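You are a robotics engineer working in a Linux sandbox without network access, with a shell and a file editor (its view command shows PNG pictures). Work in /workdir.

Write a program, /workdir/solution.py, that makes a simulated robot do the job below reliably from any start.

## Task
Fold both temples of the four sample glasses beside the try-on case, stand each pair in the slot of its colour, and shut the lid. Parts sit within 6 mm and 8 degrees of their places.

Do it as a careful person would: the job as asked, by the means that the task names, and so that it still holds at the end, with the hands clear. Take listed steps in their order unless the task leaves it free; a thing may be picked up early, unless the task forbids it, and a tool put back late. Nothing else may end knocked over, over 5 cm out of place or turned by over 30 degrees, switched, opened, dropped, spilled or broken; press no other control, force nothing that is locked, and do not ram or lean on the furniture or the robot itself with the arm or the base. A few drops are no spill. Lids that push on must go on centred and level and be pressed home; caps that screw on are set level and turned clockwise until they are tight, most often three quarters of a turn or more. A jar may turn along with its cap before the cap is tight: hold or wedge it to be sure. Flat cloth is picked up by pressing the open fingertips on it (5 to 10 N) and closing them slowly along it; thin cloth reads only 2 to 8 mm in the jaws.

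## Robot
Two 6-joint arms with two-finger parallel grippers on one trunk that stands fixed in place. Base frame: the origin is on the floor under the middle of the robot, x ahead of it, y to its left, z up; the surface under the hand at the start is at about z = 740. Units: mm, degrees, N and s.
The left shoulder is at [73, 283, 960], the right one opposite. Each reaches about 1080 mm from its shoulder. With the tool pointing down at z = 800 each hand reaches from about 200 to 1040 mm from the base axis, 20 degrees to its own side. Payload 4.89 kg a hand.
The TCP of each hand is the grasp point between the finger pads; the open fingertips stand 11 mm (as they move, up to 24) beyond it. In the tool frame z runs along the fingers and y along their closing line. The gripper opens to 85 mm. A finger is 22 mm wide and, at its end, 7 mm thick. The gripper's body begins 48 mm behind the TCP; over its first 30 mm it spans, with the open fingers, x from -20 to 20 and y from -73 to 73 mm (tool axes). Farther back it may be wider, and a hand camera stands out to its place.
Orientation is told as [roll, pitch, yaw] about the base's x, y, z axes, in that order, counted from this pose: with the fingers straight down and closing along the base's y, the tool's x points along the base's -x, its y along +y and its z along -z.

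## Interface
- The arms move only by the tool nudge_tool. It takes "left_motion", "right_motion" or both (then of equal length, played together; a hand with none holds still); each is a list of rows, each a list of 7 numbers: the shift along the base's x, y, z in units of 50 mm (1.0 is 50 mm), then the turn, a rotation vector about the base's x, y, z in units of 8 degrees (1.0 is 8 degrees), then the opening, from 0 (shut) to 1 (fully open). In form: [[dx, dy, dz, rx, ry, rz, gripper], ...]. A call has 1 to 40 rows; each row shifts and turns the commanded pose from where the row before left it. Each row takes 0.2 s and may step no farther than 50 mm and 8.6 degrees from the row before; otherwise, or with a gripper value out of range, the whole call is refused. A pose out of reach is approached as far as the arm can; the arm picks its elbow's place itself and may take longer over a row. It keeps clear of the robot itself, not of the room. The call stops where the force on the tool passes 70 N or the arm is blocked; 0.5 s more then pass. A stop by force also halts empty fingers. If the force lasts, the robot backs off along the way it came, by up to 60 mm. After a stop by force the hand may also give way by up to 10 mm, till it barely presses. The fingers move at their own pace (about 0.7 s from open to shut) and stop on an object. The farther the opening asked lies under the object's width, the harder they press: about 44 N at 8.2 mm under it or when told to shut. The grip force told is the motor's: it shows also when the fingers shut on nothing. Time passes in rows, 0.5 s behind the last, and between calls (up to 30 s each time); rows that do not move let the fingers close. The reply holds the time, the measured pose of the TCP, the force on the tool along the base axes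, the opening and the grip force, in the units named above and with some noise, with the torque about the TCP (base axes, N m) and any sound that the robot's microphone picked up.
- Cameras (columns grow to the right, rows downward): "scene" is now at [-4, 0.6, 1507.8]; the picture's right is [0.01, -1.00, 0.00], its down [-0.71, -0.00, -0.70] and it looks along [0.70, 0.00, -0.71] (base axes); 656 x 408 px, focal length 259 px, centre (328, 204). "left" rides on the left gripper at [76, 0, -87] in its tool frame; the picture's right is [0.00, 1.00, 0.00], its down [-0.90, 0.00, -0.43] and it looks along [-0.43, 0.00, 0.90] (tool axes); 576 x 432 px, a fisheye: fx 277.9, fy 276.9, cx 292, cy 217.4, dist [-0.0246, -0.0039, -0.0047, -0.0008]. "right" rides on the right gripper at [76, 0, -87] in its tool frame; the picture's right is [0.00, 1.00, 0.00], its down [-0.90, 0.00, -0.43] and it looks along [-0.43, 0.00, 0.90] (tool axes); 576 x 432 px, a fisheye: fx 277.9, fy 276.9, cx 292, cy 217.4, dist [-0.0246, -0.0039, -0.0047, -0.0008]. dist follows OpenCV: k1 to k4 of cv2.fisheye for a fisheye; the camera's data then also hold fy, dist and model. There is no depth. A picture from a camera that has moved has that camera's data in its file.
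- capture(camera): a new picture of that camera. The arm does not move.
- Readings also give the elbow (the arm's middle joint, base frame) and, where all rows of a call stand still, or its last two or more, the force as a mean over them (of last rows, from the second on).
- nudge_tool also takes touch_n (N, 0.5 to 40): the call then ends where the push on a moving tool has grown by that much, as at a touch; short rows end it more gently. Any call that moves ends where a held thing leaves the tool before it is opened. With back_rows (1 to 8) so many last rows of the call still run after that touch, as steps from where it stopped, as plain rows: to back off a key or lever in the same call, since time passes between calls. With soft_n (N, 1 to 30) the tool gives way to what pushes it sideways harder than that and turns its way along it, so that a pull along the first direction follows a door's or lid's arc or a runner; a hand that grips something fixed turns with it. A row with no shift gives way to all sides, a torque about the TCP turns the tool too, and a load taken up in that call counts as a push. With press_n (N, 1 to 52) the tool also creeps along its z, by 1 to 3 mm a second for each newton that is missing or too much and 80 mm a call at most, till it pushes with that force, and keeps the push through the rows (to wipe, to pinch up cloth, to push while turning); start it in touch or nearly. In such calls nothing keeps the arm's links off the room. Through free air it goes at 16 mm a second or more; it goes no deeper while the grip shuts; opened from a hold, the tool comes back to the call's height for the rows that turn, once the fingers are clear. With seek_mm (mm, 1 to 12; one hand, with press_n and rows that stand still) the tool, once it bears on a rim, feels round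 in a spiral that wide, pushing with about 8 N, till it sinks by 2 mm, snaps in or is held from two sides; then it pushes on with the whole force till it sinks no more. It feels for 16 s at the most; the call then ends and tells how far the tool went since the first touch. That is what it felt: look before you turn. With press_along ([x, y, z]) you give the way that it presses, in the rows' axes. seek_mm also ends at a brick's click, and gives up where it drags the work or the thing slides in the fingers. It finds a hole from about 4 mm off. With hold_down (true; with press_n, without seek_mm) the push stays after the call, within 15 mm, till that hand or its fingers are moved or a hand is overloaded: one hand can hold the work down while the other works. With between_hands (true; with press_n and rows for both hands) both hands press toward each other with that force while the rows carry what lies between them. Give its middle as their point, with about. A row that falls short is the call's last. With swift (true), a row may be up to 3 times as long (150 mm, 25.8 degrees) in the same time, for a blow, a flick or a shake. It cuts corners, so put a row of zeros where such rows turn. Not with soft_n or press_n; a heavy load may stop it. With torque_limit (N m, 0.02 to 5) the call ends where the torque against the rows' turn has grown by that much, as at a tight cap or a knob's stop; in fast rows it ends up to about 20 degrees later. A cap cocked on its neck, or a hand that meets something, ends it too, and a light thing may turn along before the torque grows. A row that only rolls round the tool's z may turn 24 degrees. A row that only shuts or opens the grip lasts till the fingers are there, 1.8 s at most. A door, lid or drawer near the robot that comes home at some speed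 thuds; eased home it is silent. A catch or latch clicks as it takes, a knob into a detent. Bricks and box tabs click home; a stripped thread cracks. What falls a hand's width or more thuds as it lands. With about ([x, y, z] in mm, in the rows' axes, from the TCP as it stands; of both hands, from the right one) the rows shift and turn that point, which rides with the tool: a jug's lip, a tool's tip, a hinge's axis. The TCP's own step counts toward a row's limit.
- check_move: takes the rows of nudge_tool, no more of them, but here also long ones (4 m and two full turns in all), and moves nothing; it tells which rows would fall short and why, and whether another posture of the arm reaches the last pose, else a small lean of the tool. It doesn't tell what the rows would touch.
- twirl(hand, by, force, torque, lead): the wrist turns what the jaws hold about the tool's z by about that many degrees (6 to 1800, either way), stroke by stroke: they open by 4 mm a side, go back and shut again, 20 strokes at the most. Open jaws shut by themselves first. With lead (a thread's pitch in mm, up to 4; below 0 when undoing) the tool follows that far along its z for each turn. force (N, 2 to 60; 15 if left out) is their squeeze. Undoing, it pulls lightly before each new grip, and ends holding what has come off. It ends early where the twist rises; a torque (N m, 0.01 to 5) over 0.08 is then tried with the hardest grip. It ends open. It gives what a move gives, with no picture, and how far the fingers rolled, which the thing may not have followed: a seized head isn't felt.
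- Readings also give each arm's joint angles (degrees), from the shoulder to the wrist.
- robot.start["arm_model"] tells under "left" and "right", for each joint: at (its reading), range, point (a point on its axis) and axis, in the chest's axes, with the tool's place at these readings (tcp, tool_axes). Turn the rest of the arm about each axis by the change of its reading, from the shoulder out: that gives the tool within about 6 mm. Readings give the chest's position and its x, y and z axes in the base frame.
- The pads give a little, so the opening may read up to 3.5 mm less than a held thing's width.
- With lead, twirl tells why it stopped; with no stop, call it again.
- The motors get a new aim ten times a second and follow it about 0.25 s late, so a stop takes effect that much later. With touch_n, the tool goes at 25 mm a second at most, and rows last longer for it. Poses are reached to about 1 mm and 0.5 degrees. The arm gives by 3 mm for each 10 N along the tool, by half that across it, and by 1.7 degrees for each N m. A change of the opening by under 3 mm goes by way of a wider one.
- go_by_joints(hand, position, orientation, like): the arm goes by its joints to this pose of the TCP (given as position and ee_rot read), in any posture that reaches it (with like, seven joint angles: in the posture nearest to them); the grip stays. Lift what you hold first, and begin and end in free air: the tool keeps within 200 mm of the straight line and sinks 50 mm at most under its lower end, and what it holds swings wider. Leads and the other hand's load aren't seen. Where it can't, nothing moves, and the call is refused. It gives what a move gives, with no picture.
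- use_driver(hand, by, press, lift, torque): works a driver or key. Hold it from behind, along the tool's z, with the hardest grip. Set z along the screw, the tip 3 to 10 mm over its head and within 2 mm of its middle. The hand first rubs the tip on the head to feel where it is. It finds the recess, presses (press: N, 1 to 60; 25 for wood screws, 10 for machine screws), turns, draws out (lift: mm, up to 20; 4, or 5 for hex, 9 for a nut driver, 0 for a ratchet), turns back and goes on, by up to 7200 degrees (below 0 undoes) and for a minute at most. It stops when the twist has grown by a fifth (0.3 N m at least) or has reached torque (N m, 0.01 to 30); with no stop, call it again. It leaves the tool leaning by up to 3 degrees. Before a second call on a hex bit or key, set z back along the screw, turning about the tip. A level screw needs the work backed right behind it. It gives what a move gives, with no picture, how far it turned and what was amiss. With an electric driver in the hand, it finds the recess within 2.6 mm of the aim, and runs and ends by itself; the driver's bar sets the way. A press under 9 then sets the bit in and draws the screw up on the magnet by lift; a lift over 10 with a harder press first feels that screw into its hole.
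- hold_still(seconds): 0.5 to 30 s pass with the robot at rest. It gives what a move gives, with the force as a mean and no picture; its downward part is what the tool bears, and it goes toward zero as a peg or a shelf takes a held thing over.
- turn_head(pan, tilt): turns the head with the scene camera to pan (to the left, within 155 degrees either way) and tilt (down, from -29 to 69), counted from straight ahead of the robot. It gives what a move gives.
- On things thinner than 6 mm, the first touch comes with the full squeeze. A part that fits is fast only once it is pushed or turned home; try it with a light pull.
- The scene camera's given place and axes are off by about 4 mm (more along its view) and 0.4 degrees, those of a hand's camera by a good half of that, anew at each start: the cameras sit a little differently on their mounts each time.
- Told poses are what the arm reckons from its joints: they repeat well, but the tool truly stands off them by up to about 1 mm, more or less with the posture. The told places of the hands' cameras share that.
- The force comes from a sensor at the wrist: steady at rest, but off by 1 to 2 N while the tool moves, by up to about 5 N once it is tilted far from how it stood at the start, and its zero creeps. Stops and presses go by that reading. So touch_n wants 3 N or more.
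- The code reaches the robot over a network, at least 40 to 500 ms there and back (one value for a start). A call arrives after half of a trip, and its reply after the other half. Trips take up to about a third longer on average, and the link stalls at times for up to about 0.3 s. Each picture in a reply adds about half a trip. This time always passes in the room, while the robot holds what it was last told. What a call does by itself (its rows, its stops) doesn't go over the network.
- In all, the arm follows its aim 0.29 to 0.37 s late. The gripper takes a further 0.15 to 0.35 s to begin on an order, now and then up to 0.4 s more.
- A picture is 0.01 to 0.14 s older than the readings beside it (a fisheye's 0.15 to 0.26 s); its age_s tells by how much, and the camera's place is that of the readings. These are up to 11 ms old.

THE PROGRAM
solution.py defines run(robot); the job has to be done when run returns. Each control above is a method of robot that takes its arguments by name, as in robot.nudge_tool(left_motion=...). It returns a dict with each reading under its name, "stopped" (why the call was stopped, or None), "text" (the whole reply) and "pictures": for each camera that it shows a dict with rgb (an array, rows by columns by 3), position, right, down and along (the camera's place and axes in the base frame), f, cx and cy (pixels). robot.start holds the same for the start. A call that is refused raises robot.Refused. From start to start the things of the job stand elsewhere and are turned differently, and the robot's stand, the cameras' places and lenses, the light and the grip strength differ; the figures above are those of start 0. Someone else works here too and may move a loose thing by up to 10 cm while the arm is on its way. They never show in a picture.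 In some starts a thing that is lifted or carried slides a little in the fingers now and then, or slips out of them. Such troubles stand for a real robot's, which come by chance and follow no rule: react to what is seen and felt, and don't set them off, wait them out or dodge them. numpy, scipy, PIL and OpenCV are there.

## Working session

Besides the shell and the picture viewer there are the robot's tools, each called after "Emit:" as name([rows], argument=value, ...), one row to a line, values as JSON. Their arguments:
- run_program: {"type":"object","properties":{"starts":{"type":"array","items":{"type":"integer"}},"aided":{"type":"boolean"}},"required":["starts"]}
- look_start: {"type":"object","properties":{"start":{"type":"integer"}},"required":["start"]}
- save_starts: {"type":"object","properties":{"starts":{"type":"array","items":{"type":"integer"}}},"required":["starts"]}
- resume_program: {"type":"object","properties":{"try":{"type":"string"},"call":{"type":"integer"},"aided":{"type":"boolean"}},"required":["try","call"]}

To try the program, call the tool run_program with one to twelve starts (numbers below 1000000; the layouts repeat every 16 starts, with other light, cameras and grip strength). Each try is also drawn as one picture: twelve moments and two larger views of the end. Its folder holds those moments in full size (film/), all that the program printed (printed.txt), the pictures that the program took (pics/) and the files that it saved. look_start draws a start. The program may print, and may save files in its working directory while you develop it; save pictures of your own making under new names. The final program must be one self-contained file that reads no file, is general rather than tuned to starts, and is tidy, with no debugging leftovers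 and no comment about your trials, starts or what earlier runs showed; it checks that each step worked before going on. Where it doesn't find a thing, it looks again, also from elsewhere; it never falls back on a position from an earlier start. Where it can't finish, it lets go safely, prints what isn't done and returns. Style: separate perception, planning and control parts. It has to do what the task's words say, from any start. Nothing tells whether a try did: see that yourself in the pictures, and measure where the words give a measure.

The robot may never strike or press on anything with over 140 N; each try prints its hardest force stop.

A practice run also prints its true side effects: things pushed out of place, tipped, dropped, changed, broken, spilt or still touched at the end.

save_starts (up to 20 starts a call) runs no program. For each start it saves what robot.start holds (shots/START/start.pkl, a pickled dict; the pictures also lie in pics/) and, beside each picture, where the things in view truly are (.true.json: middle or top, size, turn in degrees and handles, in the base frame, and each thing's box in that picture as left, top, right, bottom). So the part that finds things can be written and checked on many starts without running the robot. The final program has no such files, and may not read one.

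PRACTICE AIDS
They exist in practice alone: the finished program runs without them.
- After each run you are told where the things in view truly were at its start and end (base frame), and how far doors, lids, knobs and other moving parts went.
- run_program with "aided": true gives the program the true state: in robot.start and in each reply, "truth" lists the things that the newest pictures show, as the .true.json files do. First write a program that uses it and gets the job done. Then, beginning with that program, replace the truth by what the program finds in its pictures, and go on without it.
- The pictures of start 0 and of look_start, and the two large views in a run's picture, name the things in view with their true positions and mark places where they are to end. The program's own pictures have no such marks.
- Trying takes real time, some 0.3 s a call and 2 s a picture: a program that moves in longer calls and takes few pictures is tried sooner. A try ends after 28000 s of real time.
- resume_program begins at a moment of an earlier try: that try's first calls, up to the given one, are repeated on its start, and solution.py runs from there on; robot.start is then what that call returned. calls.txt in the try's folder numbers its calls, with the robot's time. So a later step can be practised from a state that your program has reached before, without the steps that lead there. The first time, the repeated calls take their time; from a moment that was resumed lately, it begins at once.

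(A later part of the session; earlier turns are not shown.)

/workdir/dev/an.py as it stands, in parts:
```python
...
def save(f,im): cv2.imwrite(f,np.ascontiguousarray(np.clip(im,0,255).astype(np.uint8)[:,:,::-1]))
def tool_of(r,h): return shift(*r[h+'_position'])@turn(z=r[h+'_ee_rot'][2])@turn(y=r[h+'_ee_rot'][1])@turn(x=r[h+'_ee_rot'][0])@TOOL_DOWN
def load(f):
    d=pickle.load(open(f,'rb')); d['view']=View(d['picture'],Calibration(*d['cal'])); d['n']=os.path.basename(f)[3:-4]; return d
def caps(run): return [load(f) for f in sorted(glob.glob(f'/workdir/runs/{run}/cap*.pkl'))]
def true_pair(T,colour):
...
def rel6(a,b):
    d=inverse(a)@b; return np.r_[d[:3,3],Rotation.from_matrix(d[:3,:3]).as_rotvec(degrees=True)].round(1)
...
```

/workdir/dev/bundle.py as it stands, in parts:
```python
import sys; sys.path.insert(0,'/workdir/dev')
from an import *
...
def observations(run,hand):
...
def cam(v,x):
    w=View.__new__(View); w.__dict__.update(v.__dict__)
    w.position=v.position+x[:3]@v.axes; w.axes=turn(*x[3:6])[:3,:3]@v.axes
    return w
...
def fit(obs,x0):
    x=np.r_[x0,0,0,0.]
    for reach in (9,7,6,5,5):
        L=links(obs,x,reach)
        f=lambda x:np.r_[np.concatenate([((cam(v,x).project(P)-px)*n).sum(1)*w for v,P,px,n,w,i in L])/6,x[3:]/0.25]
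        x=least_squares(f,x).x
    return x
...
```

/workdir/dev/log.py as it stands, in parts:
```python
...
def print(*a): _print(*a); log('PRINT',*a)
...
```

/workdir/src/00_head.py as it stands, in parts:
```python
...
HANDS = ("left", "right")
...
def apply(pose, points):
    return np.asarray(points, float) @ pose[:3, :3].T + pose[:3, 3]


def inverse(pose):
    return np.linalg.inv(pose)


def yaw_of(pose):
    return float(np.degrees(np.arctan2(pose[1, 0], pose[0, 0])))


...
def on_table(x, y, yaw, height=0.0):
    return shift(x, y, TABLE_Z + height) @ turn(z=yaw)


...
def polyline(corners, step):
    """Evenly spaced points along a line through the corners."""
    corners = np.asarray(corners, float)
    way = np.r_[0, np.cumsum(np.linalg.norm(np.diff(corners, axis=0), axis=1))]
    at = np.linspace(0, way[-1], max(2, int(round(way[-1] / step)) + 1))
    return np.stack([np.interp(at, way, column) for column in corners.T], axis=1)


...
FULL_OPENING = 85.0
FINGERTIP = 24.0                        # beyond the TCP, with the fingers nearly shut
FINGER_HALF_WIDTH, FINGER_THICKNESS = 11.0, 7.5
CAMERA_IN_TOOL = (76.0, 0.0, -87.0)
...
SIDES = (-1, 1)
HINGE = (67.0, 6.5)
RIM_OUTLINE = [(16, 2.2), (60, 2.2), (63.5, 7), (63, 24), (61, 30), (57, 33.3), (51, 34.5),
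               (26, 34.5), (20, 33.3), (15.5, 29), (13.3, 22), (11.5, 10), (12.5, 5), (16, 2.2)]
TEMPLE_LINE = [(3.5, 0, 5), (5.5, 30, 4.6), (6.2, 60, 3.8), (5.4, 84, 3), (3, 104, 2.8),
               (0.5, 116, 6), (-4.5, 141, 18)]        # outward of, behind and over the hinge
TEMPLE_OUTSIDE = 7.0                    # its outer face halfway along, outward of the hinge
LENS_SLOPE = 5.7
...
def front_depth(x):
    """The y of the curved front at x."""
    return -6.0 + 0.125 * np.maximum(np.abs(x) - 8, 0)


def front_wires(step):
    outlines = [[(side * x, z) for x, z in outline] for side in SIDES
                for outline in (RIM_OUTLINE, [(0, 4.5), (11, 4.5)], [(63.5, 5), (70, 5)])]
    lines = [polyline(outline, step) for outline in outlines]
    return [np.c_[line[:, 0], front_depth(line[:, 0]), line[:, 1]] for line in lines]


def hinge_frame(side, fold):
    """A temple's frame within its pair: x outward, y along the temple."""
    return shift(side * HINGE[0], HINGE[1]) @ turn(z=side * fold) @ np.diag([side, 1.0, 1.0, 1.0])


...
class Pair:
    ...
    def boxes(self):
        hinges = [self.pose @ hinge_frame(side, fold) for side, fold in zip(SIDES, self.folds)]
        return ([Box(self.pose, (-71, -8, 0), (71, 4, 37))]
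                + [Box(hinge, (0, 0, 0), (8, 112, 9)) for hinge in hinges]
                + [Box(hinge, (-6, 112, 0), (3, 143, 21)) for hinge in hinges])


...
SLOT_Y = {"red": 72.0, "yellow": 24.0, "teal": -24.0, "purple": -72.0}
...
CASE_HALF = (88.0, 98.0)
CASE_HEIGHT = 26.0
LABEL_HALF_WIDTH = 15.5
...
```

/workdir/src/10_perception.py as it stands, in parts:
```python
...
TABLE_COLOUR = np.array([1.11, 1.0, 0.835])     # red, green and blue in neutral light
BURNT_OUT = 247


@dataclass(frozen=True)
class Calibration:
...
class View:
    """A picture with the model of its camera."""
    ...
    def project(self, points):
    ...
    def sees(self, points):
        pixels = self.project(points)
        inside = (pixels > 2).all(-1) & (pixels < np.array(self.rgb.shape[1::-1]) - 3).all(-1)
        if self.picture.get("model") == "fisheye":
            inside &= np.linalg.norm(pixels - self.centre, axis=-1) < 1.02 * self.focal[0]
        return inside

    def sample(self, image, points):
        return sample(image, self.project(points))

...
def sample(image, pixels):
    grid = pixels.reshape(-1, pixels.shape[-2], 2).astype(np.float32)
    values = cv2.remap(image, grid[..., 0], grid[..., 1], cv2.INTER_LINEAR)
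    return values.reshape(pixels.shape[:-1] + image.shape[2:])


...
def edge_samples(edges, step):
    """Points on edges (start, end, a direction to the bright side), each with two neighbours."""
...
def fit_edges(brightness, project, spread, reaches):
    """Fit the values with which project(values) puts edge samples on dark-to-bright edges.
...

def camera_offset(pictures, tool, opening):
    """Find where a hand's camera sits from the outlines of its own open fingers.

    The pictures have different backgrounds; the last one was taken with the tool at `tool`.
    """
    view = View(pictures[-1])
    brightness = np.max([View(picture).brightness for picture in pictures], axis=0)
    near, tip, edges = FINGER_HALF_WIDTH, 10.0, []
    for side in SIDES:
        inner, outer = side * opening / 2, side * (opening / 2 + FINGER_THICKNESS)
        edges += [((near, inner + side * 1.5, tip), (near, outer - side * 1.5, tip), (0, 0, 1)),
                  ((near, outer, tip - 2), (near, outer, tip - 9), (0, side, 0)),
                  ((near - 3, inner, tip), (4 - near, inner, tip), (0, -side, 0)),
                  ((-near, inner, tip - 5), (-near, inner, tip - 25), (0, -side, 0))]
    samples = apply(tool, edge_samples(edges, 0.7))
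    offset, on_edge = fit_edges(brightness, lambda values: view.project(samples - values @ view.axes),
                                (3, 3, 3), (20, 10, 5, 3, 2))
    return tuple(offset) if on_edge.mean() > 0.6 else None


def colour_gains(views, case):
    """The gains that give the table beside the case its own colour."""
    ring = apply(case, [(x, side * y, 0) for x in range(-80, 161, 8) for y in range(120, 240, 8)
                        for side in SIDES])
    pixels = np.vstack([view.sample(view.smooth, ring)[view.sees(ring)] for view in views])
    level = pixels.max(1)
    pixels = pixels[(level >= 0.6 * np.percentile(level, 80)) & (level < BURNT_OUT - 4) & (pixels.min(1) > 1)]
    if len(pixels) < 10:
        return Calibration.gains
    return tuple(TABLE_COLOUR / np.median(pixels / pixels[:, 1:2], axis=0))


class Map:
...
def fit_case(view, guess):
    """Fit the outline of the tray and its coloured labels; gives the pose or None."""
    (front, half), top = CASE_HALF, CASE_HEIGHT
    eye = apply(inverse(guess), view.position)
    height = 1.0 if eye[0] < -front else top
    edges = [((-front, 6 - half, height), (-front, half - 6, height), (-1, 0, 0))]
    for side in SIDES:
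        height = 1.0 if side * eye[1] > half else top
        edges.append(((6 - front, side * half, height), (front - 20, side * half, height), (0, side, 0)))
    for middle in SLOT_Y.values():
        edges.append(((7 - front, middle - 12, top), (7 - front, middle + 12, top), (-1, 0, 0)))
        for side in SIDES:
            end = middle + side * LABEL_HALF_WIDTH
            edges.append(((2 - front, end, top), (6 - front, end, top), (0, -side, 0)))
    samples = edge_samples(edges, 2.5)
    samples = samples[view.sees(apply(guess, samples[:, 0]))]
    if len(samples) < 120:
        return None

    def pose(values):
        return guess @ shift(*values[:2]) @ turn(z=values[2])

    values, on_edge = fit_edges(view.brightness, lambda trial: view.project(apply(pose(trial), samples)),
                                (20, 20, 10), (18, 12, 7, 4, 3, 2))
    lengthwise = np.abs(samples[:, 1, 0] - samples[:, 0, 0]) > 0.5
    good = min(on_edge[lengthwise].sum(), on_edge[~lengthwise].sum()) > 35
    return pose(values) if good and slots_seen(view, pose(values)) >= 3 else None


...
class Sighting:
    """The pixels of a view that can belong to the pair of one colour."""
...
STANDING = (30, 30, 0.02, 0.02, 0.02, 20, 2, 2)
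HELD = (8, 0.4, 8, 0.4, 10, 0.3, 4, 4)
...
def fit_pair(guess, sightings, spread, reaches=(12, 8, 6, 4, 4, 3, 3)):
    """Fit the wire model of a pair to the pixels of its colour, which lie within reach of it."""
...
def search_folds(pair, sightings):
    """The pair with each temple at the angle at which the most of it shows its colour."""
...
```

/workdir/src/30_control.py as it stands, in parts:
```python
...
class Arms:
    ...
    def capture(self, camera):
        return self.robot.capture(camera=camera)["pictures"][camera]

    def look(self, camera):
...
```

```bash
cd /workdir && cat > /tmp/o6.py <<'E'
import sys; sys.path.insert(0,'/workdir/dev')
from bundle import *
data=[]
for run in ('008_start0','011_start1','011_start4','011_start7','011_start8'):
    for hand in HANDS:
        obs=observations(run,hand)[:40]; off=np.array([d['cal'][0] for d in caps(run) if d['camera']==hand][-1])+[0,-2.7,0.7]
        o2=[]
        for d,v,t,s,dist in obs:
            v2=cam(v,np.zeros(6)); v2.position=apply(tool_of(d['readings'],hand),CAMERA_IN_TOOL); o2.append((d,v2,t,s,dist))
        x=fit(o2,off)
        D=[d for d in caps(run)[:4] if d['camera']==hand]
        data.append((run,hand,x,[d['picture'] for d in D],tool_of(D[-1]['readings'],hand),D[-1]['readings'][hand+'_opening']))
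pickle.dump(data,open('/tmp/fingers.pkl','wb'))
E
python3 /tmp/o6.py; cat > /tmp/o7.py <<'E'
import sys; sys.path.insert(0,'/workdir/dev')
from bundle import *
data=pickle.load(open('/tmp/fingers.pkl','rb')); A=[]
for run,hand,x,pics,tool,opening in data:
    v=View(dict(pics[-1],position=apply(tool,CAMERA_IN_TOOL))); v=cam(v,x)
    B=np.max([View(p).brightness for p in pics],axis=0); near,tip=11,10; row=[]
    for side in SIDES:
        inner,outer=side*opening/2,side*(opening/2+7.5)
        for e in [((near, inner + side * 1.5, tip), (near, outer - side * 1.5, tip), (0, 0, 1)),
                  ((near, outer, tip - 2), (near, outer, tip - 9), (0, side, 0)),
                  ((near - 3, inner, tip), (4 - near, inner, tip), (0, -side, 0)),
                  ((-near, inner, tip - 5), (-near, inner, tip - 25), (0, -side, 0))]:
            at,al,br=np.moveaxis(v.project(apply(tool,edge_samples([e],0.7))),1,0)
            n=(al-at)[:,::-1]*[1,-1]; n*=(np.sign(((br-at)*n).sum(1))/np.linalg.norm(n,axis=1))[:,None]
            o=np.arange(-8,8.01,0.25); pr=sample(B,at[:,None]+o[:,None]*n[:,None]); rise=pr[:,8:]-pr[:,:-8]
            row.append(np.median(o[4:-4][rise.argmax(1)]))
    A.append(row); print(run,hand,x.round(1),np.round(row,1))
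print(np.mean(A,0).round(2),np.std(A,0).round(2))
E
python3 /tmp/o7.py
```

```text
008_start0 left [-1.8 -2.3  1.6  0.4 -0.4 -0.1] [ 0.8  1.5  0.2 -3.   1.   0.2  2.2 -0.8]
008_start0 right [ 0.4 -0.8  5.5  0.2 -0.3 -0.1] [ 1.2 -0.5  2.5 -1.   3.   2.5  4.5 -2.8]
011_start1 left [-2.3 -1.1  1.   0.5 -0.5  0.3] [ 0.2  0.5  1.  -2.   1.2  0.5  1.8 -1.2]
011_start1 right [-0.3 -1.9 -2.8  0.3 -0.3 -0.1] [ 1.2  2.  -0.1 -3.5  0.5  0.5  1.5 -1.2]
011_start4 left [ 4.7 -4.1  2.8  0.1  0.  -0.1] [ 1.8 -1.   3.8 -0.2  1.   1.   0.5 -2.5]
011_start4 right [ 4.3 -3.5  3.2  0.1 -0.1  0.2] [ 3.   0.8  3.2 -1.8  2.2  2.   0.5 -3.4]
011_start7 left [ 3.9 -1.4  5.3 -0.2 -0.2  0.3] [ 0.8 -0.8  2.8  1.9  1.5  2.   0.4 -3.8]
011_start7 right [-1.2  0.  -2.  -0.  -0.1 -0.4] [ 0.2  0.8  0.5 -2.4  0.  -0.5  2.5 -0.2]
011_start8 left [ 1.4 -1.9 -0.8  0.2 -0.2 -0.2] [ 0.8  1.   1.  -2.2  0.5  1.2  0.5 -2.2]
011_start8 right [-0.9 -3.   7.2  0.1 -0.1 -0.1] [ 1.2  0.8  1.5 -2.   1.2  1.8  0.8 -3. ]
[ 1.12  0.5   1.64 -1.62  1.23  1.12  1.51 -2.11] [0.77 0.92 1.27 1.46 0.83 0.9  1.24 1.12]
```

```bash
cd /workdir && cat > /tmp/o8.py <<'E'
import sys; sys.path.insert(0,'/workdir/dev')
from bundle import *
data=pickle.load(open('/tmp/fingers.pkl','rb'))
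def co(pictures,tool,opening,tip,far,thick,inn,fine):
    view=View(dict(pictures[-1],position=apply(tool,CAMERA_IN_TOOL)))
    brightness = np.max([View(picture).brightness for picture in pictures], axis=0)
    near=11; E=[]; T=[]
    for side in SIDES:
        inner, outer = side * (opening / 2+inn), side * (opening / 2 + thick)
        T+=[((near, inner + side * 1.5, tip), (near, outer - side * 1.5, tip), (0, 0, 1))]
        E+=[((near, outer, tip - 2), (near, outer, tip - 9), (0, side, 0)),
            ((near - 3, inner, tip), (4 - near, inner, tip), (0, -side, 0)),
            ((-far, inner, tip - 5), (-far, inner, tip - 25), (0, -side, 0))]
    samples=apply(tool,np.vstack([edge_samples(E,1.5),edge_samples(T,fine)]))
    offset,on=fit_edges(brightness, lambda values: view.project(samples - values @ view.axes),(3, 3, 3), (20, 10, 5, 3, 2))
    return offset,on.mean()
def ev(p,fine=0.2,show=False):
    D=[];O=[]
    for run,hand,x,pics,tool,opening in data:
        o,on=co(pics,tool,opening,*p,fine)
        # offset that gives the same view at 200 mm
        eq=x[:3]+200*np.radians([x[4],-x[3],0])*(-1)
        D.append(o-x[:3]); O.append(on)
        if show: print(run,hand,o.round(1),x.round(1),round(on,2))
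    print(p,fine,np.mean(D,0).round(2),np.std(D,0).round(2),np.round(np.mean(O),2))
for p in [(10,11,7.5,0),(11,11,7.5,0),(11,9,7.5,0),(11,9,7.5,-0.3),(11,8,7.5,0),(11,10,7.5,0.3),(11.5,9,7.5,0),(11,9,7.8,0)]: ev(p)
ev((11,9,7.5,0),show=True)
E
python3 /tmp/o8.py
```

```text
(10, 11, 7.5, 0) 0.2 [ 0.13  0.91 -0.43] [0.65 0.47 0.98] 0.78
(11, 11, 7.5, 0) 0.2 [0.15 0.47 0.4 ] [0.64 0.48 0.97] 0.77
(11, 9, 7.5, 0) 0.2 [ 0.36  0.28 -0.28] [0.69 0.43 0.57] 0.95
(11, 9, 7.5, -0.3) 0.2 [0.35 0.41 0.54] [0.69 0.43 0.58] 0.95
(11, 8, 7.5, 0) 0.2 [ 0.37  0.02 -1.19] [0.71 0.43 0.57] 0.89
(11, 10, 7.5, 0.3) 0.2 [0.35 0.42 0.03] [0.69 0.5  0.99] 0.86
(11.5, 9, 7.5, 0) 0.2 [0.36 0.07 0.18] [0.69 0.43 0.58] 0.95
(11, 9, 7.8, 0) 0.2 [ 0.36  0.27 -0.31] [0.68 0.43 0.57] 0.95
008_start0 left [-0.4 -1.7  1.3] [-1.8 -2.3  1.6  0.4 -0.4 -0.1] 0.95
008_start0 right [ 0.5 -0.4  4.9] [ 0.4 -0.8  5.5  0.2 -0.3 -0.1] 0.71
011_start1 left [-0.9 -0.5  0.4] [-2.3 -1.1  1.   0.5 -0.5  0.3] 0.99
011_start1 right [ 0.8 -1.2 -2.3] [-0.3 -1.9 -2.8  0.3 -0.3 -0.1] 0.99
011_start4 left [ 3.9 -4.2  1.5] [ 4.7 -4.1  2.8  0.1  0.  -0.1] 0.99
011_start4 right [ 4.2 -2.7  3. ] [ 4.3 -3.5  3.2  0.1 -0.1  0.2] 0.98
011_start7 left [ 3.7 -1.9  5. ] [ 3.9 -1.4  5.3 -0.2 -0.2  0.3] 0.96
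011_start7 right [-0.7 -0.4 -2.8] [-1.2  0.  -2.  -0.  -0.1 -0.4] 0.92
011_start8 left [ 1.7 -1.6 -0.1] [ 1.4 -1.9 -0.8  0.2 -0.2 -0.2] 0.99
011_start8 right [-1.  -2.6  7.4] [-0.9 -3.   7.2  0.1 -0.1 -0.1] 0.99
(11, 9, 7.5, 0) 0.2 [ 0.36  0.28 -0.28] [0.69 0.43 0.57] 0.95
```

```bash
cd /workdir && python3 - <<'E'
import re
p='src/10_perception.py'; s=open(p).read()
old=s[s.index('def camera_offset'):s.index('def colour_gains')]
new='''def camera_offset(pictures, tool, opening):
    """Find where a hand's camera sits from the outlines of its own open fingers.

    The pictures have different backgrounds; the last one was taken with the tool at `tool`.
    """
    view = View(pictures[-1])
    brightness = np.max([View(picture).brightness for picture in pictures], axis=0)
    near, far, tip, ends, flanks = FINGER_HALF_WIDTH, -9.0, OPEN_FINGERTIP, [], []
    for side in SIDES:
        inner, outer = side * opening / 2, side * (opening / 2 + FINGER_THICKNESS)
        ends += [((near, inner + side * 1.5, tip), (near, outer - side * 1.5, tip), (0, 0, 1))]
        flanks += [((near, outer, tip - 2), (near, outer, tip - 9), (0, side, 0)),
                   ((near - 3, inner, tip), (far + 2, inner, tip), (0, -side, 0)),
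                   ((far, inner, tip - 5), (far, inner, tip - 25), (0, -side, 0))]
    samples = apply(tool, np.vstack([edge_samples(ends, 0.2), edge_samples(flanks, 1.5)]))
    offset, on_edge = fit_edges(brightness, lambda values: view.project(samples - values @ view.axes),
                                (3, 3, 3), (20, 10, 5, 3, 2))
    return tuple(offset) if on_edge.mean() > 0.6 else None


'''
s=s.replace(old,new); open(p,'w').write(s)
p='src/00_head.py'; s=open(p).read()
s=s.replace("FINGERTIP = 24.0                        # beyond the TCP, with the fingers nearly shut","FINGERTIP, OPEN_FINGERTIP = 24.0, 11.0  # beyond the TCP, with the fingers nearly shut and open")
open(p,'w').write(s)
p='src/30_control.py'; s=open(p).read()
s=s.replace('''        return self.robot.capture(camera=camera)["pictures"][camera]
''','''        picture = self.robot.capture(camera=camera)["pictures"][camera]
        if camera in HANDS:
            return dict(picture, position=apply(self.tool(camera), CAMERA_IN_TOOL))
        return picture
''')
open(p,'w').write(s)
E
cat > /tmp/w1.py <<'E'
import sys; sys.path.insert(0,'/workdir/dev')
from bundle import *
import an
data=pickle.load(open('/tmp/fingers.pkl','rb')); O=[]
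for run,hand,x,*_ in data:
    obs=observations(run,hand); obs=[o for o in obs if o[4]<300]; obs=obs[::max(1,len(obs)//12)]
    for d,v,t,s,dist in obs:
        v2=cam(v,np.zeros(6)); v2.position=apply(tool_of(d['readings'],hand),CAMERA_IN_TOOL); O.append((cam(v2,x),t,s))
print(len(O))
R0=np.array(RIM_OUTLINE[:-1],float); T0=np.array(TEMPLE_LINE,float)
def shares(C,step):
    way=np.r_[0,np.cumsum(np.linalg.norm(np.diff(C,axis=0),axis=1))]; at=np.linspace(0,way[-1],int(way[-1]/step))
    return np.stack([np.interp(at,way,e) for e in np.eye(len(C))],1)
SR=shares(np.r_[R0,R0[:1]],1.5); ST=shares(T0,1.5); SB=shares(np.array([(0,4.5),(11,4.5)]),1.5); SE=shares(np.array([(63.5,5),(70,5)]),1.5)
n=R0.size; m=T0.size
def parts(p):
    R=R0+p[:n].reshape(-1,2); T=T0+p[n:n+m].reshape(-1,3); q=p[n+m:]; return R,T,q
def wires(p,folds):
    R,T,q=parts(p); W=[]
    for side in SIDES:
        for L in (SR@np.r_[R,R[:1]],SB@np.array([(0,4.5+q[3]),(11,4.5+q[3])]),SE@np.array([(63.5,5+q[4]),(70,5+q[4])])):
            W.append(np.c_[side*L[:,0],front_depth(L[:,0])+q[0]+q[1]*(L[:,0]-36)/30+q[2]*(L[:,1]-18)/16,L[:,1]])
    return W+[apply(hinge_frame(s,f),ST@T) for s,f in zip(SIDES,folds)]
p=np.zeros(n+m+5)
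for it in range(3):
    L=[]
    for v,t,s in O:
        W=wires(p,t.folds); ends=np.cumsum([len(w) for w in W])-1; nb=np.arange(ends[-1]+1)+1; nb[ends]=ends-1
        P=apply(t.pose,np.vstack(W)); at=v.project(P); size=np.linalg.norm(P-v.position,axis=1)/278
        dd,i=cKDTree(at).query(s.pixels); k=dd*size[i]<5; k&=np.random.default_rng(0).random(len(k))<600/max(k.sum(),1)
        i=i[k]; al=at[nb[i]]-at[i]; al/=np.linalg.norm(al,axis=1,keepdims=True)+1e-9
        L.append((v,t,i,s.pixels[k],al[:,::-1]*[1,-1]*size[i,None],np.sqrt(s.weights[k])))
    def f(p): return np.r_[np.concatenate([((v.project(apply(t.pose,np.vstack(wires(p,t.folds)))[i])-px)*nn).sum(1)*w for v,t,i,px,nn,w in L])/10,p/1.5]
    r=f(p); J=np.stack([(f(p+0.1*e)-r)/0.1 for e in np.eye(len(p))],1); p=p-np.linalg.lstsq(J,r,rcond=None)[0]; print(r[:-len(p)].std()*10,f(p)[:-len(p)].std()*10)
R,T,q=parts(p); print(R.round(1).tolist()); print(T.round(1).tolist()); print(q.round(2))
E
python3 /tmp/w1.py
```

```text
bash:  2875 Killed                     python3 /tmp/w1.py
```

```bash
cd /workdir && free -m | head -2 && python3 - <<'E'
s=open('/tmp/w1.py').read()
s=s.replace("O.append((cam(v2,x),t,s))","w=cam(v2,x); w.__dict__={k:w.__dict__[k] for k in('axes','position','focal','centre')}; w.picture={k:v.picture[k] for k in('model','dist')}; O.append((w,t,types.SimpleNamespace(pixels=s.pixels,weights=s.weights)))\n    del obs")
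s=s.replace("import an\n","import an,types\n").replace("for run,hand,x,*_ in data:","for run,hand,x,*_ in data:\n    if run=='011_start7': continue")
s=s.replace("np.vstack(wires(p,t.folds)))[i])","np.vstack(wires(p,t.folds)))[i])")
open('/tmp/w1.py','w').write(s)
E
time python3 /tmp/w1.py
```

```text
               total        used        free      shared  buff/cache   available
Mem:            3984         267        3816          13          48        3717
141
1.6607388639764367 1.5697647784200064
1.5771453289344048 1.5639695975144234
1.5633616198317888 1.560009772151025
[[14.9, 1.2], [62.2, 1.2], [64.8, 7.6], [63.1, 24.1], [60.3, 29.8], [56.8, 33.2], [51.0, 34.0], [25.7, 34.7], [19.8, 33.1], [14.8, 28.3], [14.1, 21.6], [9.5, 8.4], [12.8, 5.1]]
[[3.3, 0.0, 3.8], [5.0, 30.1, 3.7], [6.0, 60.1, 3.2], [5.4, 83.8, 2.2], [2.6, 103.5, 3.3], [1.0, 114.9, 8.5], [-4.0, 139.2, 21.7]]
[-0.11  0.55 -0.14 -0.95 -0.23]
real	0m20.593s
user	0m20.237s
sys	0m0.660s
```

```bash
cd /workdir && python3 - <<'E'
p='src/00_head.py'; s=open(p).read()
a=s.index('RIM_OUTLINE = '); b=s.index('TEMPLE_OUTSIDE')
s=s[:a]+'''RIM_OUTLINE = [(15, 1.8), (62, 1.8), (64.5, 7.5), (63, 24), (60.5, 30), (57, 33.2), (51, 34.2),
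               (26, 34.5), (20, 33.2), (15, 28.5), (13.7, 22), (10.5, 9), (12.5, 5), (15, 1.8)]
TEMPLE_LINE = [(3.4, 0, 4.2), (5.1, 30, 3.9), (6, 60, 3.2), (5.4, 84, 2.4), (2.7, 104, 3.2),
               (0.9, 115, 8), (-4.5, 143, 22)]        # outward of, behind and over the hinge
'''+s[b:]
s=s.replace("return -6.0 + 0.125 * np.maximum(np.abs(x) - 8, 0)","return -6.4 + 0.14 * np.maximum(np.abs(x) - 8, 0)")
s=s.replace("[(0, 4.5), (11, 4.5)]","[(0, 3.8), (11, 3.8)]").replace("[(63.5, 5), (70, 5)]","[(64, 5), (70, 5)]").replace("(3, 143, 21)","(3, 145, 25)")
open(p,'w').write(s)
E
cat >> dev/an.py <<'E'
def recal(run):
    """captures, lazily, with fresh calibration"""
    F=sorted(glob.glob(f'/workdir/runs/{run}/cap*.pkl')); first=[pickle.load(open(f,'rb')) for f in F[:4]]; off={}
    def fix(d): return dict(d['picture'],position=apply(tool_of(d['readings'],d['camera']),CAMERA_IN_TOOL)) if d['camera'] in HANDS else d['picture']
    for h in HANDS:
        D=[d for d in first if d['camera']==h]; off[h]=camera_offset([fix(d) for d in D],tool_of(D[-1]['readings'],h),D[-1]['readings'][h+'_opening']) or (0,0,0)
    for f in F:
        d=pickle.load(open(f,'rb')); d['n']=os.path.basename(f)[3:-4]; d['view']=View(fix(d),Calibration(off.get(d['camera'],(0,0,0)),d['cal'][1])); yield d
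def true_case(T):
    G=[t for t in T or [] if t['name']=='try-on case']
    return on_table(*G[0]['centre'][:2],G[0]['yaw']+90) if G else None
E
cat > /tmp/e1.py <<'E'
import sys; sys.path.insert(0,'/workdir/dev')
from an import *
R={}
def add(k,e): R.setdefault(k,[]).append(e)
for run in sys.argv[1:]:
    prev=None
    for d in recal(run):
        if int(d['n'])>230: break
        v=d['view']
        if d['case'] is not None and true_case(d['truth']) is not None:
            c=fit_case(v,d['case'])
            if c is not None: add('case '+('held' if d['held'] else 'free'),rel6(c,true_case(d['truth'])))
        if not d['held'] and d['case'] is not None and d['readings'][d['camera']+'_opening']<35 and d['readings'][d['camera']+'_opening']>22:
            c=min(d['pairs'],key=lambda c:np.linalg.norm(d['pairs'][c][0][:3,3]-v.position)); t=true_pair(d['truth'],c)
            if t:
                p=fit_pair(Pair(c,on_table(*d['pairs'][c][0][:2,3],yaw_of(d['pairs'][c][0])),d['pairs'][c][1]),[Sighting(v,c,d['case'])],STANDING)
                e=rel6(p.pose,t.pose); f=np.sign(apply(inverse(p.pose),v.position)[0]); add('pregrasp',e*[f,1,1,1,f,f])
        if d['held'] and prev and prev['held'] and int(d['n'])==int(prev['n'])+1:
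            c=d['held'][0]; t=true_pair(d['truth'],c) or true_pair(prev['truth'],c)
            if t:
                g=Pair(c,d['held'][1],d['held'][2]); S={('own' if e['camera']==e['holder'] else 'other'):Sighting(e['view'],c,d['case']) for e in (prev,d)}
                f=np.sign(apply(inverse(g.pose),S['own'].view.position)[0])
                stage='slot' if np.abs(apply(inverse(d['case']),g.pose[:3,3])[:2]).max()<90 else 'open' if max(t.folds)<10 else 'fold'
                for k,s in (('own',[S['own']]),('other',[S['other']]),('both',list(S.values()))):
                    p=fit_pair(search_folds(fit_pair(g,s,HELD),s),s,HELD,(6,4,3,3))
                    add(stage+' '+k,np.r_[rel6(p.pose,t.pose)*[f,1,1,1,f,f],np.subtract(sorted(t.folds),sorted(p.folds))])
        prev=d
for k in sorted(R): print(k.ljust(12),len(R[k]),np.mean(R[k],0).round(1),np.std(R[k],0).round(1))
E
time python3 /tmp/e1.py 008_start0 011_start1 011_start4 011_start7 011_start8
```

```text
case free    68 [0.7 0.7 0.  0.  0.  0.4] [2.3 1.3 0.  0.  0.  0.3]
case held    89 [-0.1  1.   0.   0.   0.   0.3] [2.3 2.8 0.  0.  0.  0.3]
fold both    35 [ 0.3 -0.1  0.8 -1.  -0.4 -0.1  0.2 -0.4] [0.9 0.7 0.9 0.8 0.6 0.4 0.3 0.2]
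fold other   35 [ 0.3 -0.4  0.5 -1.4  0.  -0.2 -0.1 -0.3] [1.3 0.9 1.1 0.6 0.9 0.6 0.8 0.8]
fold own     35 [ 1.5 -0.3 -0.  -1.1 -5.9 -0.1 -0.5 -0.6] [ 4.2  0.9  3.   1.5 10.1  0.6  1.1  0.8]
open both    16 [-0.5  0.5  1.1 -0.7  0.1 -0.5  0.3 -0.3] [0.7 0.5 0.6 0.3 0.2 0.2 0.4 0.3]
open other   16 [-0.7  0.7  1.4 -0.6 -0.1 -0.4  0.5 -0.2] [1.  0.5 0.7 0.4 0.5 0.3 0.5 0.2]
open own     16 [-6.   0.7 -2.2  0.1  1.6 -0.9  1.5 -1.8] [14.   0.8  6.1  0.7  3.4  0.6  2.2  5.4]
pregrasp     28 [ 0.8 -1.5  0.4  0.   0.  -0.2] [4.2 5.4 1.7 0.  0.  2.1]
slot both    27 [ 0.2  0.5  0.8 -1.1 -0.2 -0.1  1.3  0.5] [0.7 0.9 1.3 1.2 1.3 0.7 0.8 2.2]
slot other   27 [ 0.2  0.4  0.8 -1.1 -0.3 -0.4  1.5  0.4] [0.7 1.2 1.3 1.  1.2 0.5 1.1 2.2]
slot own     27 [ -3.8   0.   -2.7  -1.7 -10.8  -0.3   0.8   0.7] [10.9  1.   5.   1.2 15.   0.8  1.3  3.1]
real	0m56.654s
user	0m56.586s
sys	0m0.228s
```

```bash
cd /workdir && sed -i "s/def add(k,e): R.setdefault(k,\[\]).append(e)/def add(k,e):\n    if k[:4] in('case','preg') and np.abs(e).max()>2.5: print(k,run,d['n'],e)\n    if np.abs(e).max()<6: R.setdefault(k,[]).append(e)/; s/if d\['held'\] and prev and/if 0 and prev and/" /tmp/e1.py && python3 /tmp/e1.py 008_start0 011_start1 011_start4 011_start7 011_start8
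```

```text
case held 008_start0 028 [ 2.8 -1.8  0.   0.   0.   0.5]
case held 008_start0 036 [ 2.7 -1.5  0.   0.   0.   0.5]
case free 008_start0 060 [-5.6 -1.8  0.   0.   0.   0.7]
case free 008_start0 100 [2.6 0.2 0.  0.  0.  0.5]
case held 008_start0 116 [0.5 3.  0.  0.  0.  0.5]
case held 008_start0 124 [ 0.5 -5.3  0.   0.   0.   0.4]
case free 008_start0 139 [2.6 0.3 0.  0.  0.  0.5]
pregrasp 008_start0 147 [ 4.  -5.   4.7 -0.  -0.  -2.2]
case held 008_start0 154 [4.1 3.9 0.  0.  0.  0.4]
case held 008_start0 162 [4.1 1.8 0.  0.  0.  0.4]
case held 008_start0 163 [-1.8  3.   0.   0.   0.   0.6]
case held 008_start0 170 [4.3 5.3 0.  0.  0.  0.5]
case held 008_start0 171 [-1.8  2.7  0.   0.   0.   0.6]
case held 008_start0 177 [-2.   4.3  0.   0.   0.   0.9]
case free 008_start0 183 [-2.   4.2  0.   0.   0.   0.9]
pregrasp 008_start0 194 [  0.9 -24.4   4.7  -0.   -0.   -2.1]
case held 008_start0 202 [-3.7  0.9  0.   0.   0.   0.5]
case held 008_start0 203 [0.8 3.3 0.  0.  0.  0.4]
case held 008_start0 210 [-4.   1.3  0.   0.   0.   0.5]
case held 008_start0 211 [1.5 4.1 0.  0.  0.  0.2]
case held 008_start0 218 [-3.4  1.3  0.   0.   0.   0.5]
case held 008_start0 219 [1.5 3.8 0.  0.  0.  0.2]
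case held 011_start1 043 [2.1 2.6 0.  0.  0.  0.4]
case free 011_start1 053 [ 3.  -0.4  0.   0.   0.   0.4]
case free 011_start1 056 [3.  0.6 0.  0.  0.  0.2]
case free 011_start1 061 [3.7 1.8 0.  0.  0.  0. ]
case free 011_start1 100 [ 3.2 -0.4  0.   0.   0.   0.4]
case free 011_start1 103 [2.7 0.8 0.  0.  0.  0.1]
case free 011_start1 150 [2.9 0.5 0.  0.  0.  0.1]
case free 011_start1 166 [ 3.  -0.4  0.   0.   0.   0.4]
case free 011_start1 169 [3.1 0.5 0.  0.  0.  0.1]
pregrasp 011_start1 174 [ -3.1 -11.2   4.7  -0.    0.    7.8]
case held 011_start1 182 [-5.   1.1  0.   0.   0.   0.4]
case held 011_start1 183 [1.9 9.3 0.  0.  0.  0.1]
case held 011_start1 190 [-5.3  1.3  0.   0.   0.   0.5]
case held 011_start1 191 [2.3 9.1 0.  0.  0.  0.2]
case held 011_start1 198 [-5.   1.2  0.   0.   0.   0.4]
case held 011_start1 199 [2.4 5.9 0.  0.  0.  0.1]
case free 011_start4 060 [-7.5  0.7  0.   0.   0.   1.1]
case held 011_start4 068 [-2.4  3.5  0.   0.   0.   1.2]
case held 011_start4 076 [-3.   3.8  0.   0.   0.   1.1]
case held 011_start4 084 [-2.8  3.9  0.   0.   0.   1.2]
case held 011_start4 089 [ 0.9 -2.9  0.   0.   0.   0.8]
case held 011_start7 042 [1.5 2.6 0.  0.  0.  0.2]
case held 011_start7 048 [1.6 2.6 0.  0.  0.  0.2]
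case free 011_start7 081 [1.2 3.2 0.  0.  0.  0.1]
case held 011_start7 089 [-3.2  3.   0.   0.   0.   0.5]
case held 011_start7 097 [-3.   2.4  0.   0.   0.   0.5]
case held 011_start7 105 [-3.4  2.5  0.   0.   0.   0.4]
case held 011_start7 162 [1.5 2.9 0.  0.  0.  0.2]
case free 011_start7 180 [-3.6  0.3  0.   0.   0.  -0. ]
case free 011_start8 013 [-7.3 -2.1  0.   0.   0.   0.1]
case held 011_start8 043 [-2.8  1.3  0.   0.   0.   0.1]
case held 011_start8 114 [-4.6 -9.8  0.   0.   0.   0. ]
case held 011_start8 122 [-5.1 -2.4  0.   0.   0.  -0. ]
case held 011_start8 130 [ -5.2 -10.    0.    0.    0.    0.1]
case free 011_start8 143 [-0.1 -3.6  0.   0.   0.   0. ]
pregrasp 011_start8 154 [ 21.4 -10.7   4.7  -0.   -0.   -7.4]
case held 011_start8 170 [ 2.8  1.2  0.   0.   0.  -0.1]
case held 011_start8 178 [ 2.8  1.3  0.   0.   0.  -0.2]
case held 011_start8 184 [-2.9  2.2  0.   0.   0.   0.2]
case free 011_start8 190 [-2.3  3.6  0.   0.   0.   0.2]
case free    66 [0.9 0.7 0.  0.  0.  0.4] [1.9 1.3 0.  0.  0.  0.3]
case held    85 [-0.1  1.   0.   0.   0.   0.3] [2.2 1.9 0.  0.  0.  0.3]
pregrasp     25 [ 0.1  0.2 -0.1  0.   0.  -0.2] [1.3 1.4 1.  0.  0.  0.6]
```

```bash
cd /workdir && cat > /tmp/c1.py <<'E'
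import sys; sys.path.insert(0,'/workdir/dev')
from an import *
G={}
for run in sys.argv[1:]:
    for d in recal(run):
        if int(d['n'])>230: break
        v=d['view']; c=true_case(d['truth'])
        if c is None or np.linalg.norm(c[:3,3]-v.position)>480: continue
        (front,half),top=CASE_HALF,CASE_HEIGHT; eye=apply(inverse(c),v.position)
        E=[]; h=1.0 if eye[0]<-front else top
        E.append((f'front{h}',((-front,6-half,h),(-front,half-6,h),(-1,0,0))))
        for side in SIDES:
            h=1.0 if side*eye[1]>half else top
            E.append((f'side{h}',((6-front,side*half,h),(front-20,side*half,h),(0,side,0))))
        for m in SLOT_Y.values():
            E.append(('labelback',((7-front,m-12,top),(7-front,m+12,top),(-1,0,0))))
            E.append(('labelfront',((1-front,m-12,top),(1-front,m+12,top),(1,0,0))))
            for side in SIDES: E.append(('labelend',((2-front,m+side*LABEL_HALF_WIDTH,top),(6-front,m+side*LABEL_HALF_WIDTH,top),(0,-side,0))))
        for k,e in E:
            S=edge_samples([e],2.5); S=S[v.sees(apply(c,S[:,0]))]
            if len(S)<2: continue
            at,al,br=np.moveaxis(v.project(apply(c,S)),1,0)
            n=(al-at)[:,::-1]*[1,-1]; n*=(np.sign(((br-at)*n).sum(1))/np.linalg.norm(n,axis=1))[:,None]
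            o=np.arange(-5,5.01,0.25); pr=sample(v.brightness,at[:,None]+o[:,None]*n[:,None]); rise=pr[:,8:]-pr[:,:-8]
            ok=rise.max(1)>15
            if ok.mean()<0.6: continue
            up=v.project(apply(c,S[:,0]+[0,0,1]))
            G.setdefault(k,[]).append((np.median(o[4:-4][rise.argmax(1)][ok]),((br-at)*n).sum(1).mean(),((up-at)*n).sum(1).mean()))
for k,A in G.items():
    A=np.array(A); w=np.ones(len(A))
    for _ in range(5):
        x=np.linalg.lstsq(A[:,1:]*w[:,None],A[:,0]*w,rcond=None)[0]; r=A[:,0]-A[:,1:]@x; w=1/np.sqrt(1+r**2)
    print(k,len(A),'mean px',A[:,0].mean().round(2),'toward bright, up (mm)',x.round(2),'res',r.std().round(2),'sens',A[:,1:].mean(0).round(2),A[:,1:].std(0).round(2))
E
python3 /tmp/c1.py 008_start0 011_start1 011_start4 011_start7 011_start8
cat > /tmp/c2.py <<'E'
import sys; sys.path.insert(0,'/workdir/dev')
from an import *
ims=[]
for run,ns in (('011_start1',('042','043','053')),):
  for d in recal(run):
    if d['n'] in ns:
        v=d['view']; c=true_case(d['truth']); im=np.clip(v.rgb,0,255).astype(np.uint8)
        P=np.vstack([polyline([(-88,-98,z),(88,-98,z),(88,98,z),(-88,98,z),(-88,-98,z)],5) for z in (0,26)]+[polyline([(-81,m-15.5,26),(-81,m+15.5,26)],4) for m in SLOT_Y.values()])
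        P=v.project(apply(c,P)); lo=np.maximum(P.min(0)-15,0).astype(int); hi=np.minimum(P.max(0)+15,[576,432]).astype(int); S=2
        im=cv2.resize(im[lo[1]:hi[1],lo[0]:hi[0]],None,fx=S,fy=S,interpolation=cv2.INTER_CUBIC)
        for u in ((P-lo+0.5)*S-0.5).round().astype(int): cv2.circle(im,tuple(map(int,u)),1,(0,255,0),-1)
        ims.append(im)
    if int(d['n'])>60: break
H=max(i.shape[0] for i in ims); save('/tmp/a.png',np.hstack([np.pad(i,((0,H-i.shape[0]),(0,4),(0,0))) for i in ims]))
E
python3 /tmp/c2.py
```

```text
front26.0 82 mean px -1.98 toward bright, up (mm) [-0.52 -2.61] res 1.33 sens [0.84 0.42] [0.31 0.32]
side26.0 228 mean px -1.72 toward bright, up (mm) [-0.58 -2.41] res 0.86 sens [0.6  0.57] [0.4 0.2]
side1.0 199 mean px 0.61 toward bright, up (mm) [-0.16 -2.01] res 1.02 sens [ 0.79 -0.41] [0.32 0.25]
labelback 773 mean px 0.62 toward bright, up (mm) [ 0.41 -2.3 ] res 1.37 sens [ 0.91 -0.08] [0.39 0.52]
labelend 1396 mean px 0.07 toward bright, up (mm) [ 0.26 -1.36] res 1.29 sens [0.82 0.02] [0.47 0.6 ]
labelfront 485 mean px -1.57 toward bright, up (mm) [-0.84 -2.38] res 1.14 sens [0.96 0.33] [0.45 0.42]
front1.0 110 mean px 1.26 toward bright, up (mm) [ 0.81 -1.59] res 0.99 sens [ 0.96 -0.35] [0.37 0.26]
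```

View /tmp/a.png

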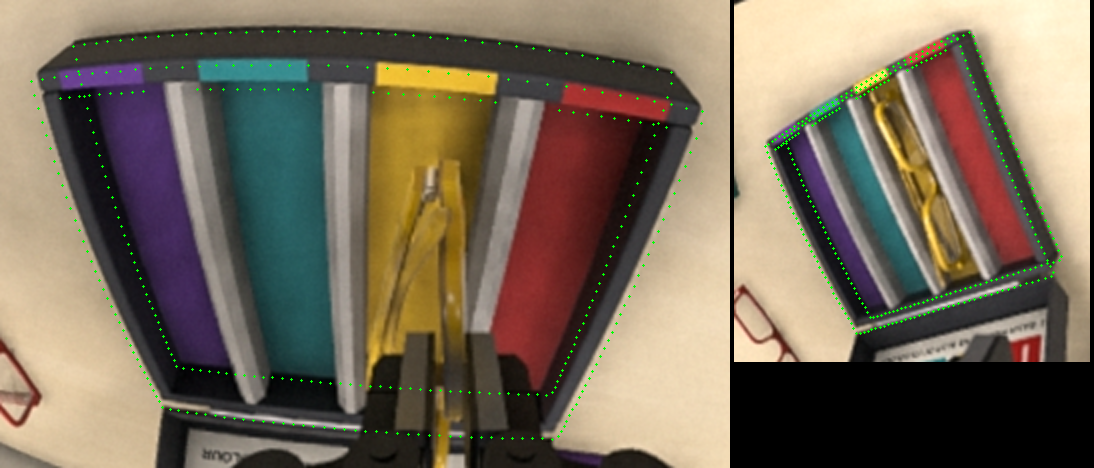

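Emit:
save_starts(starts=[16,17,18,19,20,21,22,23,24,25,26,27,28,29,30,31,32,33,34,35])

```text
shots/16: start.pkl, pics/000_scene.true.json, pics/000_right.true.json, pics/000_left.true.json
shots/17: start.pkl, pics/000_scene.true.json, pics/000_right.true.json, pics/000_left.true.json
shots/18: start.pkl, pics/000_scene.true.json, pics/000_right.true.json, pics/000_left.true.json
shots/19: start.pkl, pics/000_scene.true.json, pics/000_right.true.json, pics/000_left.true.json
shots/20: start.pkl, pics/000_scene.true.json, pics/000_right.true.json, pics/000_left.true.json
shots/21: start.pkl, pics/000_scene.true.json, pics/000_right.true.json, pics/000_left.true.json
shots/22: start.pkl, pics/000_scene.true.json, pics/000_right.true.json, pics/000_left.true.json
shots/23: start.pkl, pics/000_scene.true.json, pics/000_right.true.json, pics/000_left.true.json
shots/24: start.pkl, pics/000_scene.true.json, pics/000_right.true.json, pics/000_left.true.json
shots/25: start.pkl, pics/000_scene.true.json, pics/000_right.true.json, pics/000_left.true.json
shots/26: start.pkl, pics/000_scene.true.json, pics/000_right.true.json, pics/000_left.true.json
shots/27: start.pkl, pics/000_scene.true.json, pics/000_right.true.json, pics/000_left.true.json
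shots/28: start.pkl, pics/000_scene.true.json, pics/000_right.true.json, pics/000_left.true.json
shots/29: start.pkl, pics/000_scene.true.json, pics/000_right.true.json, pics/000_left.true.json
shots/30: start.pkl, pics/000_scene.true.json, pics/000_right.true.json, pics/000_left.true.json
shots/31: start.pkl, pics/000_scene.true.json, pics/000_right.true.json, pics/000_left.true.json
shots/32: start.pkl, pics/000_scene.true.json, pics/000_right.true.json, pics/000_left.true.json
shots/33: start.pkl, pics/000_scene.true.json, pics/000_right.true.json, pics/000_left.true.json
shots/34: start.pkl, pics/000_scene.true.json, pics/000_right.true.json, pics/000_left.true.json
shots/35: start.pkl, pics/000_scene.true.json, pics/000_right.true.json, pics/000_left.true.json
```

```bash
cd /workdir && cat > /tmp/c3.py <<'E'
import sys; sys.path.insert(0,'/workdir/dev')
from an import *
A=[]
for f in glob.glob('/workdir/shots/*/start.pkl'):
    st=pickle.load(open(f,'rb'))
    for h in HANDS:
        t=tool_of(st,h); o=camera_offset([dict(st['pictures'][h],position=apply(t,CAMERA_IN_TOOL))],t,st[h+'_opening'])
        if o: A.append(o)
A=np.array(A); print(len(A),A.mean(0).round(2),np.median(A,0).round(2),A.std(0).round(2))
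E
python3 /tmp/c3.py
```

```text
71 [ 0.57 -1.68  0.31] [ 0.14 -1.71  0.59] [1.71 1.4  2.99]
```

```bash
cd /workdir && python3 - <<'E'
p='src/10_perception.py'; s=open(p).read()
s=s.replace("(front, half), top = CASE_HALF, CASE_HEIGHT\n","(front, half), (foot, top) = CASE_HALF, CASE_EDGE_HEIGHTS\n")
s=s.replace("height = 1.0 if eye[0] < -front else top","height = foot if eye[0] < -front else top").replace("height = 1.0 if side * eye[1] > half else top","height = foot if side * eye[1] > half else top")
s=s.replace("((7 - front, middle - 12, top), (7 - front, middle + 12, top), (-1, 0, 0))","((6.6 - front, middle - 12, top), (6.6 - front, middle + 12, top), (-1, 0, 0))")
s=s.replace("BURNT_OUT = 247\n","BURNT_OUT = 247\nCASE_EDGE_HEIGHTS = (-1.5, 23.6)                # of the tray's foot and top, as pictures show them\n")
open(p,'w').write(s)
s=open('/tmp/e1.py').read()
s=s.replace("if c is not None: add('case '+('held' if d['held'] else 'free'),","k=np.linalg.norm(d['case'][:3,3]-v.position); k='slot' if k<260 and d['holder']==d['camera'] else 'survey' if d['readings'][d['camera']+'_opening']>80 else 'other'\n            if c is not None: add('case '+k,").replace("np.abs(e).max()>2.5","np.abs(e).max()>2.5 and k!='case other'")
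open('/tmp/e1.py','w').write(s)
E
python3 /tmp/e1.py 008_start0 011_start1 011_start4 011_start7 011_start8
```

```text
pregrasp 008_start0 147 [ 4.  -5.   4.7 -0.  -0.  -2.2]
pregrasp 008_start0 194 [  0.9 -24.4   4.7  -0.   -0.   -2.1]
case survey 011_start1 053 [3.  0.6 0.  0.  0.  0.3]
case survey 011_start1 100 [3.2 0.6 0.  0.  0.  0.4]
case survey 011_start1 166 [3.  0.7 0.  0.  0.  0.3]
pregrasp 011_start1 174 [ -3.1 -11.2   4.7  -0.    0.    7.8]
pregrasp 011_start8 154 [ 21.4 -10.7   4.7  -0.   -0.   -7.4]
case other   81 [-0.7  0.4  0.   0.   0.   0.4] [1.2 1.6 0.  0.  0.  0.3]
case slot    33 [-0.1  0.5  0.   0.   0.   0.2] [0.9 0.5 0.  0.  0.  0.3]
case survey  45 [1.3 0.8 0.  0.  0.  0.4] [1.  0.9 0.  0.  0.  0.3]
pregrasp     25 [ 0.1  0.2 -0.1  0.   0.  -0.2] [1.3 1.4 1.  0.  0.  0.6]
```

```bash
cd /workdir && cat > /tmp/p1.py <<'E'
import sys; sys.path.insert(0,'/workdir/dev')
from an import *
ims=[]
for d in recal('011_start4'):
    if 114<int(d['n'])<=121:
        s=Sighting(d['view'],'purple',d['case']); im=np.clip(d['view'].rgb,0,255).astype(np.uint8); m=im.copy(); m[s.colour>0.3]=(0,255,0); ims.append(np.vstack([im,m]))
    if int(d['n'])>121: break
save('/tmp/a.png',np.hstack(ims))
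E
python3 /tmp/p1.py; sed -n 1,60p plantest.py
```

```text
import sys,glob,pickle,time,json
src=''.join(open(f).read() for f in sorted(glob.glob('src/[012]*.py')))
exec(compile(src,'src','exec'))
def world_of(s):
    st=pickle.load(open(f'shots/{s}/start.pkl','rb')); T=json.load(open(f'shots/{s}/pics/000_scene.true.json'))['things']
    c=[t for t in T if t['name']=='try-on case'][0]; case=on_table(*c['centre'][:2],c['yaw']+90)
    sv=View(st['pictures']['scene']); sv=View(st['pictures']['scene'],Calibration((0,0,0),colour_gains([sv],case)))
    t=measure_table([sv],case); front=round((t.front+15)/50)*50
    table=Table(front-5,front+555,max(t.right,case[1,3]-420),min(t.left,case[1,3]+440))
    G=[t for t in T if t['name']=='sample glasses']
    pairs={col:Pair(col,on_table(*g['centre'][:2],g['yaw'])) for col,g in zip(('red','yellow','teal','purple'),G)}
    return World(table,case,pairs)
def describe(c,p): return f"{c:6} {p.hand:5} grip{p.grip.tool[:3,3].round()} h{yaw_of(p.grip.tool@TOOL_DOWN):4.0f} st {p.station[:3,3].round()} yaw {yaw_of(p.station):5.0f} push {p.push.heading if p.push else 0:4.0f} cost {p.cost:5.0f}"
def play(w,verbose=True):
    todo=list(COLOURS); shifts=0
    while todo and shifts<6:
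        t0=time.time(); plan=None
        order=sorted(todo,key=lambda c:w.pairs[c].pose[0,3])
        for f in (plan_storing,plan_shifting):
          for c in order:
            plan=f(w,w.pairs[c])
            if plan: break
          if plan: break
        if not plan: print('   NO PLAN',todo); return
        pair=w.pairs[c]; G=plan.grip.tool; h=plan.hand
        r=find_route(carrying(h,pair,plan.grip),raised(pair.pose@G,LIFT_HEIGHT),plan.station@G,obstacles_for(h,w,c))
        if verbose or not plan.push: print('  ',describe(c,plan),f'{time.time()-t0:.1f}s carry top',int(max((q@inverse(G))[2,3] for q in r)-740))
        if plan.push:
            w.pairs[c]=Pair(c,plan.grip.seat(w.case,c),(89,85)); todo.remove(c)
        else: w.pairs[c]=replace(pair,pose=raised(plan.station,-LIFT_HEIGHT)); shifts+=1
if __name__=='__main__':
  for s in map(int,sys.argv[1:]):
    w=world_of(s); print(s,np.array(w.table),w.case[:2,3],round(yaw_of(w.case))); play(w)
```

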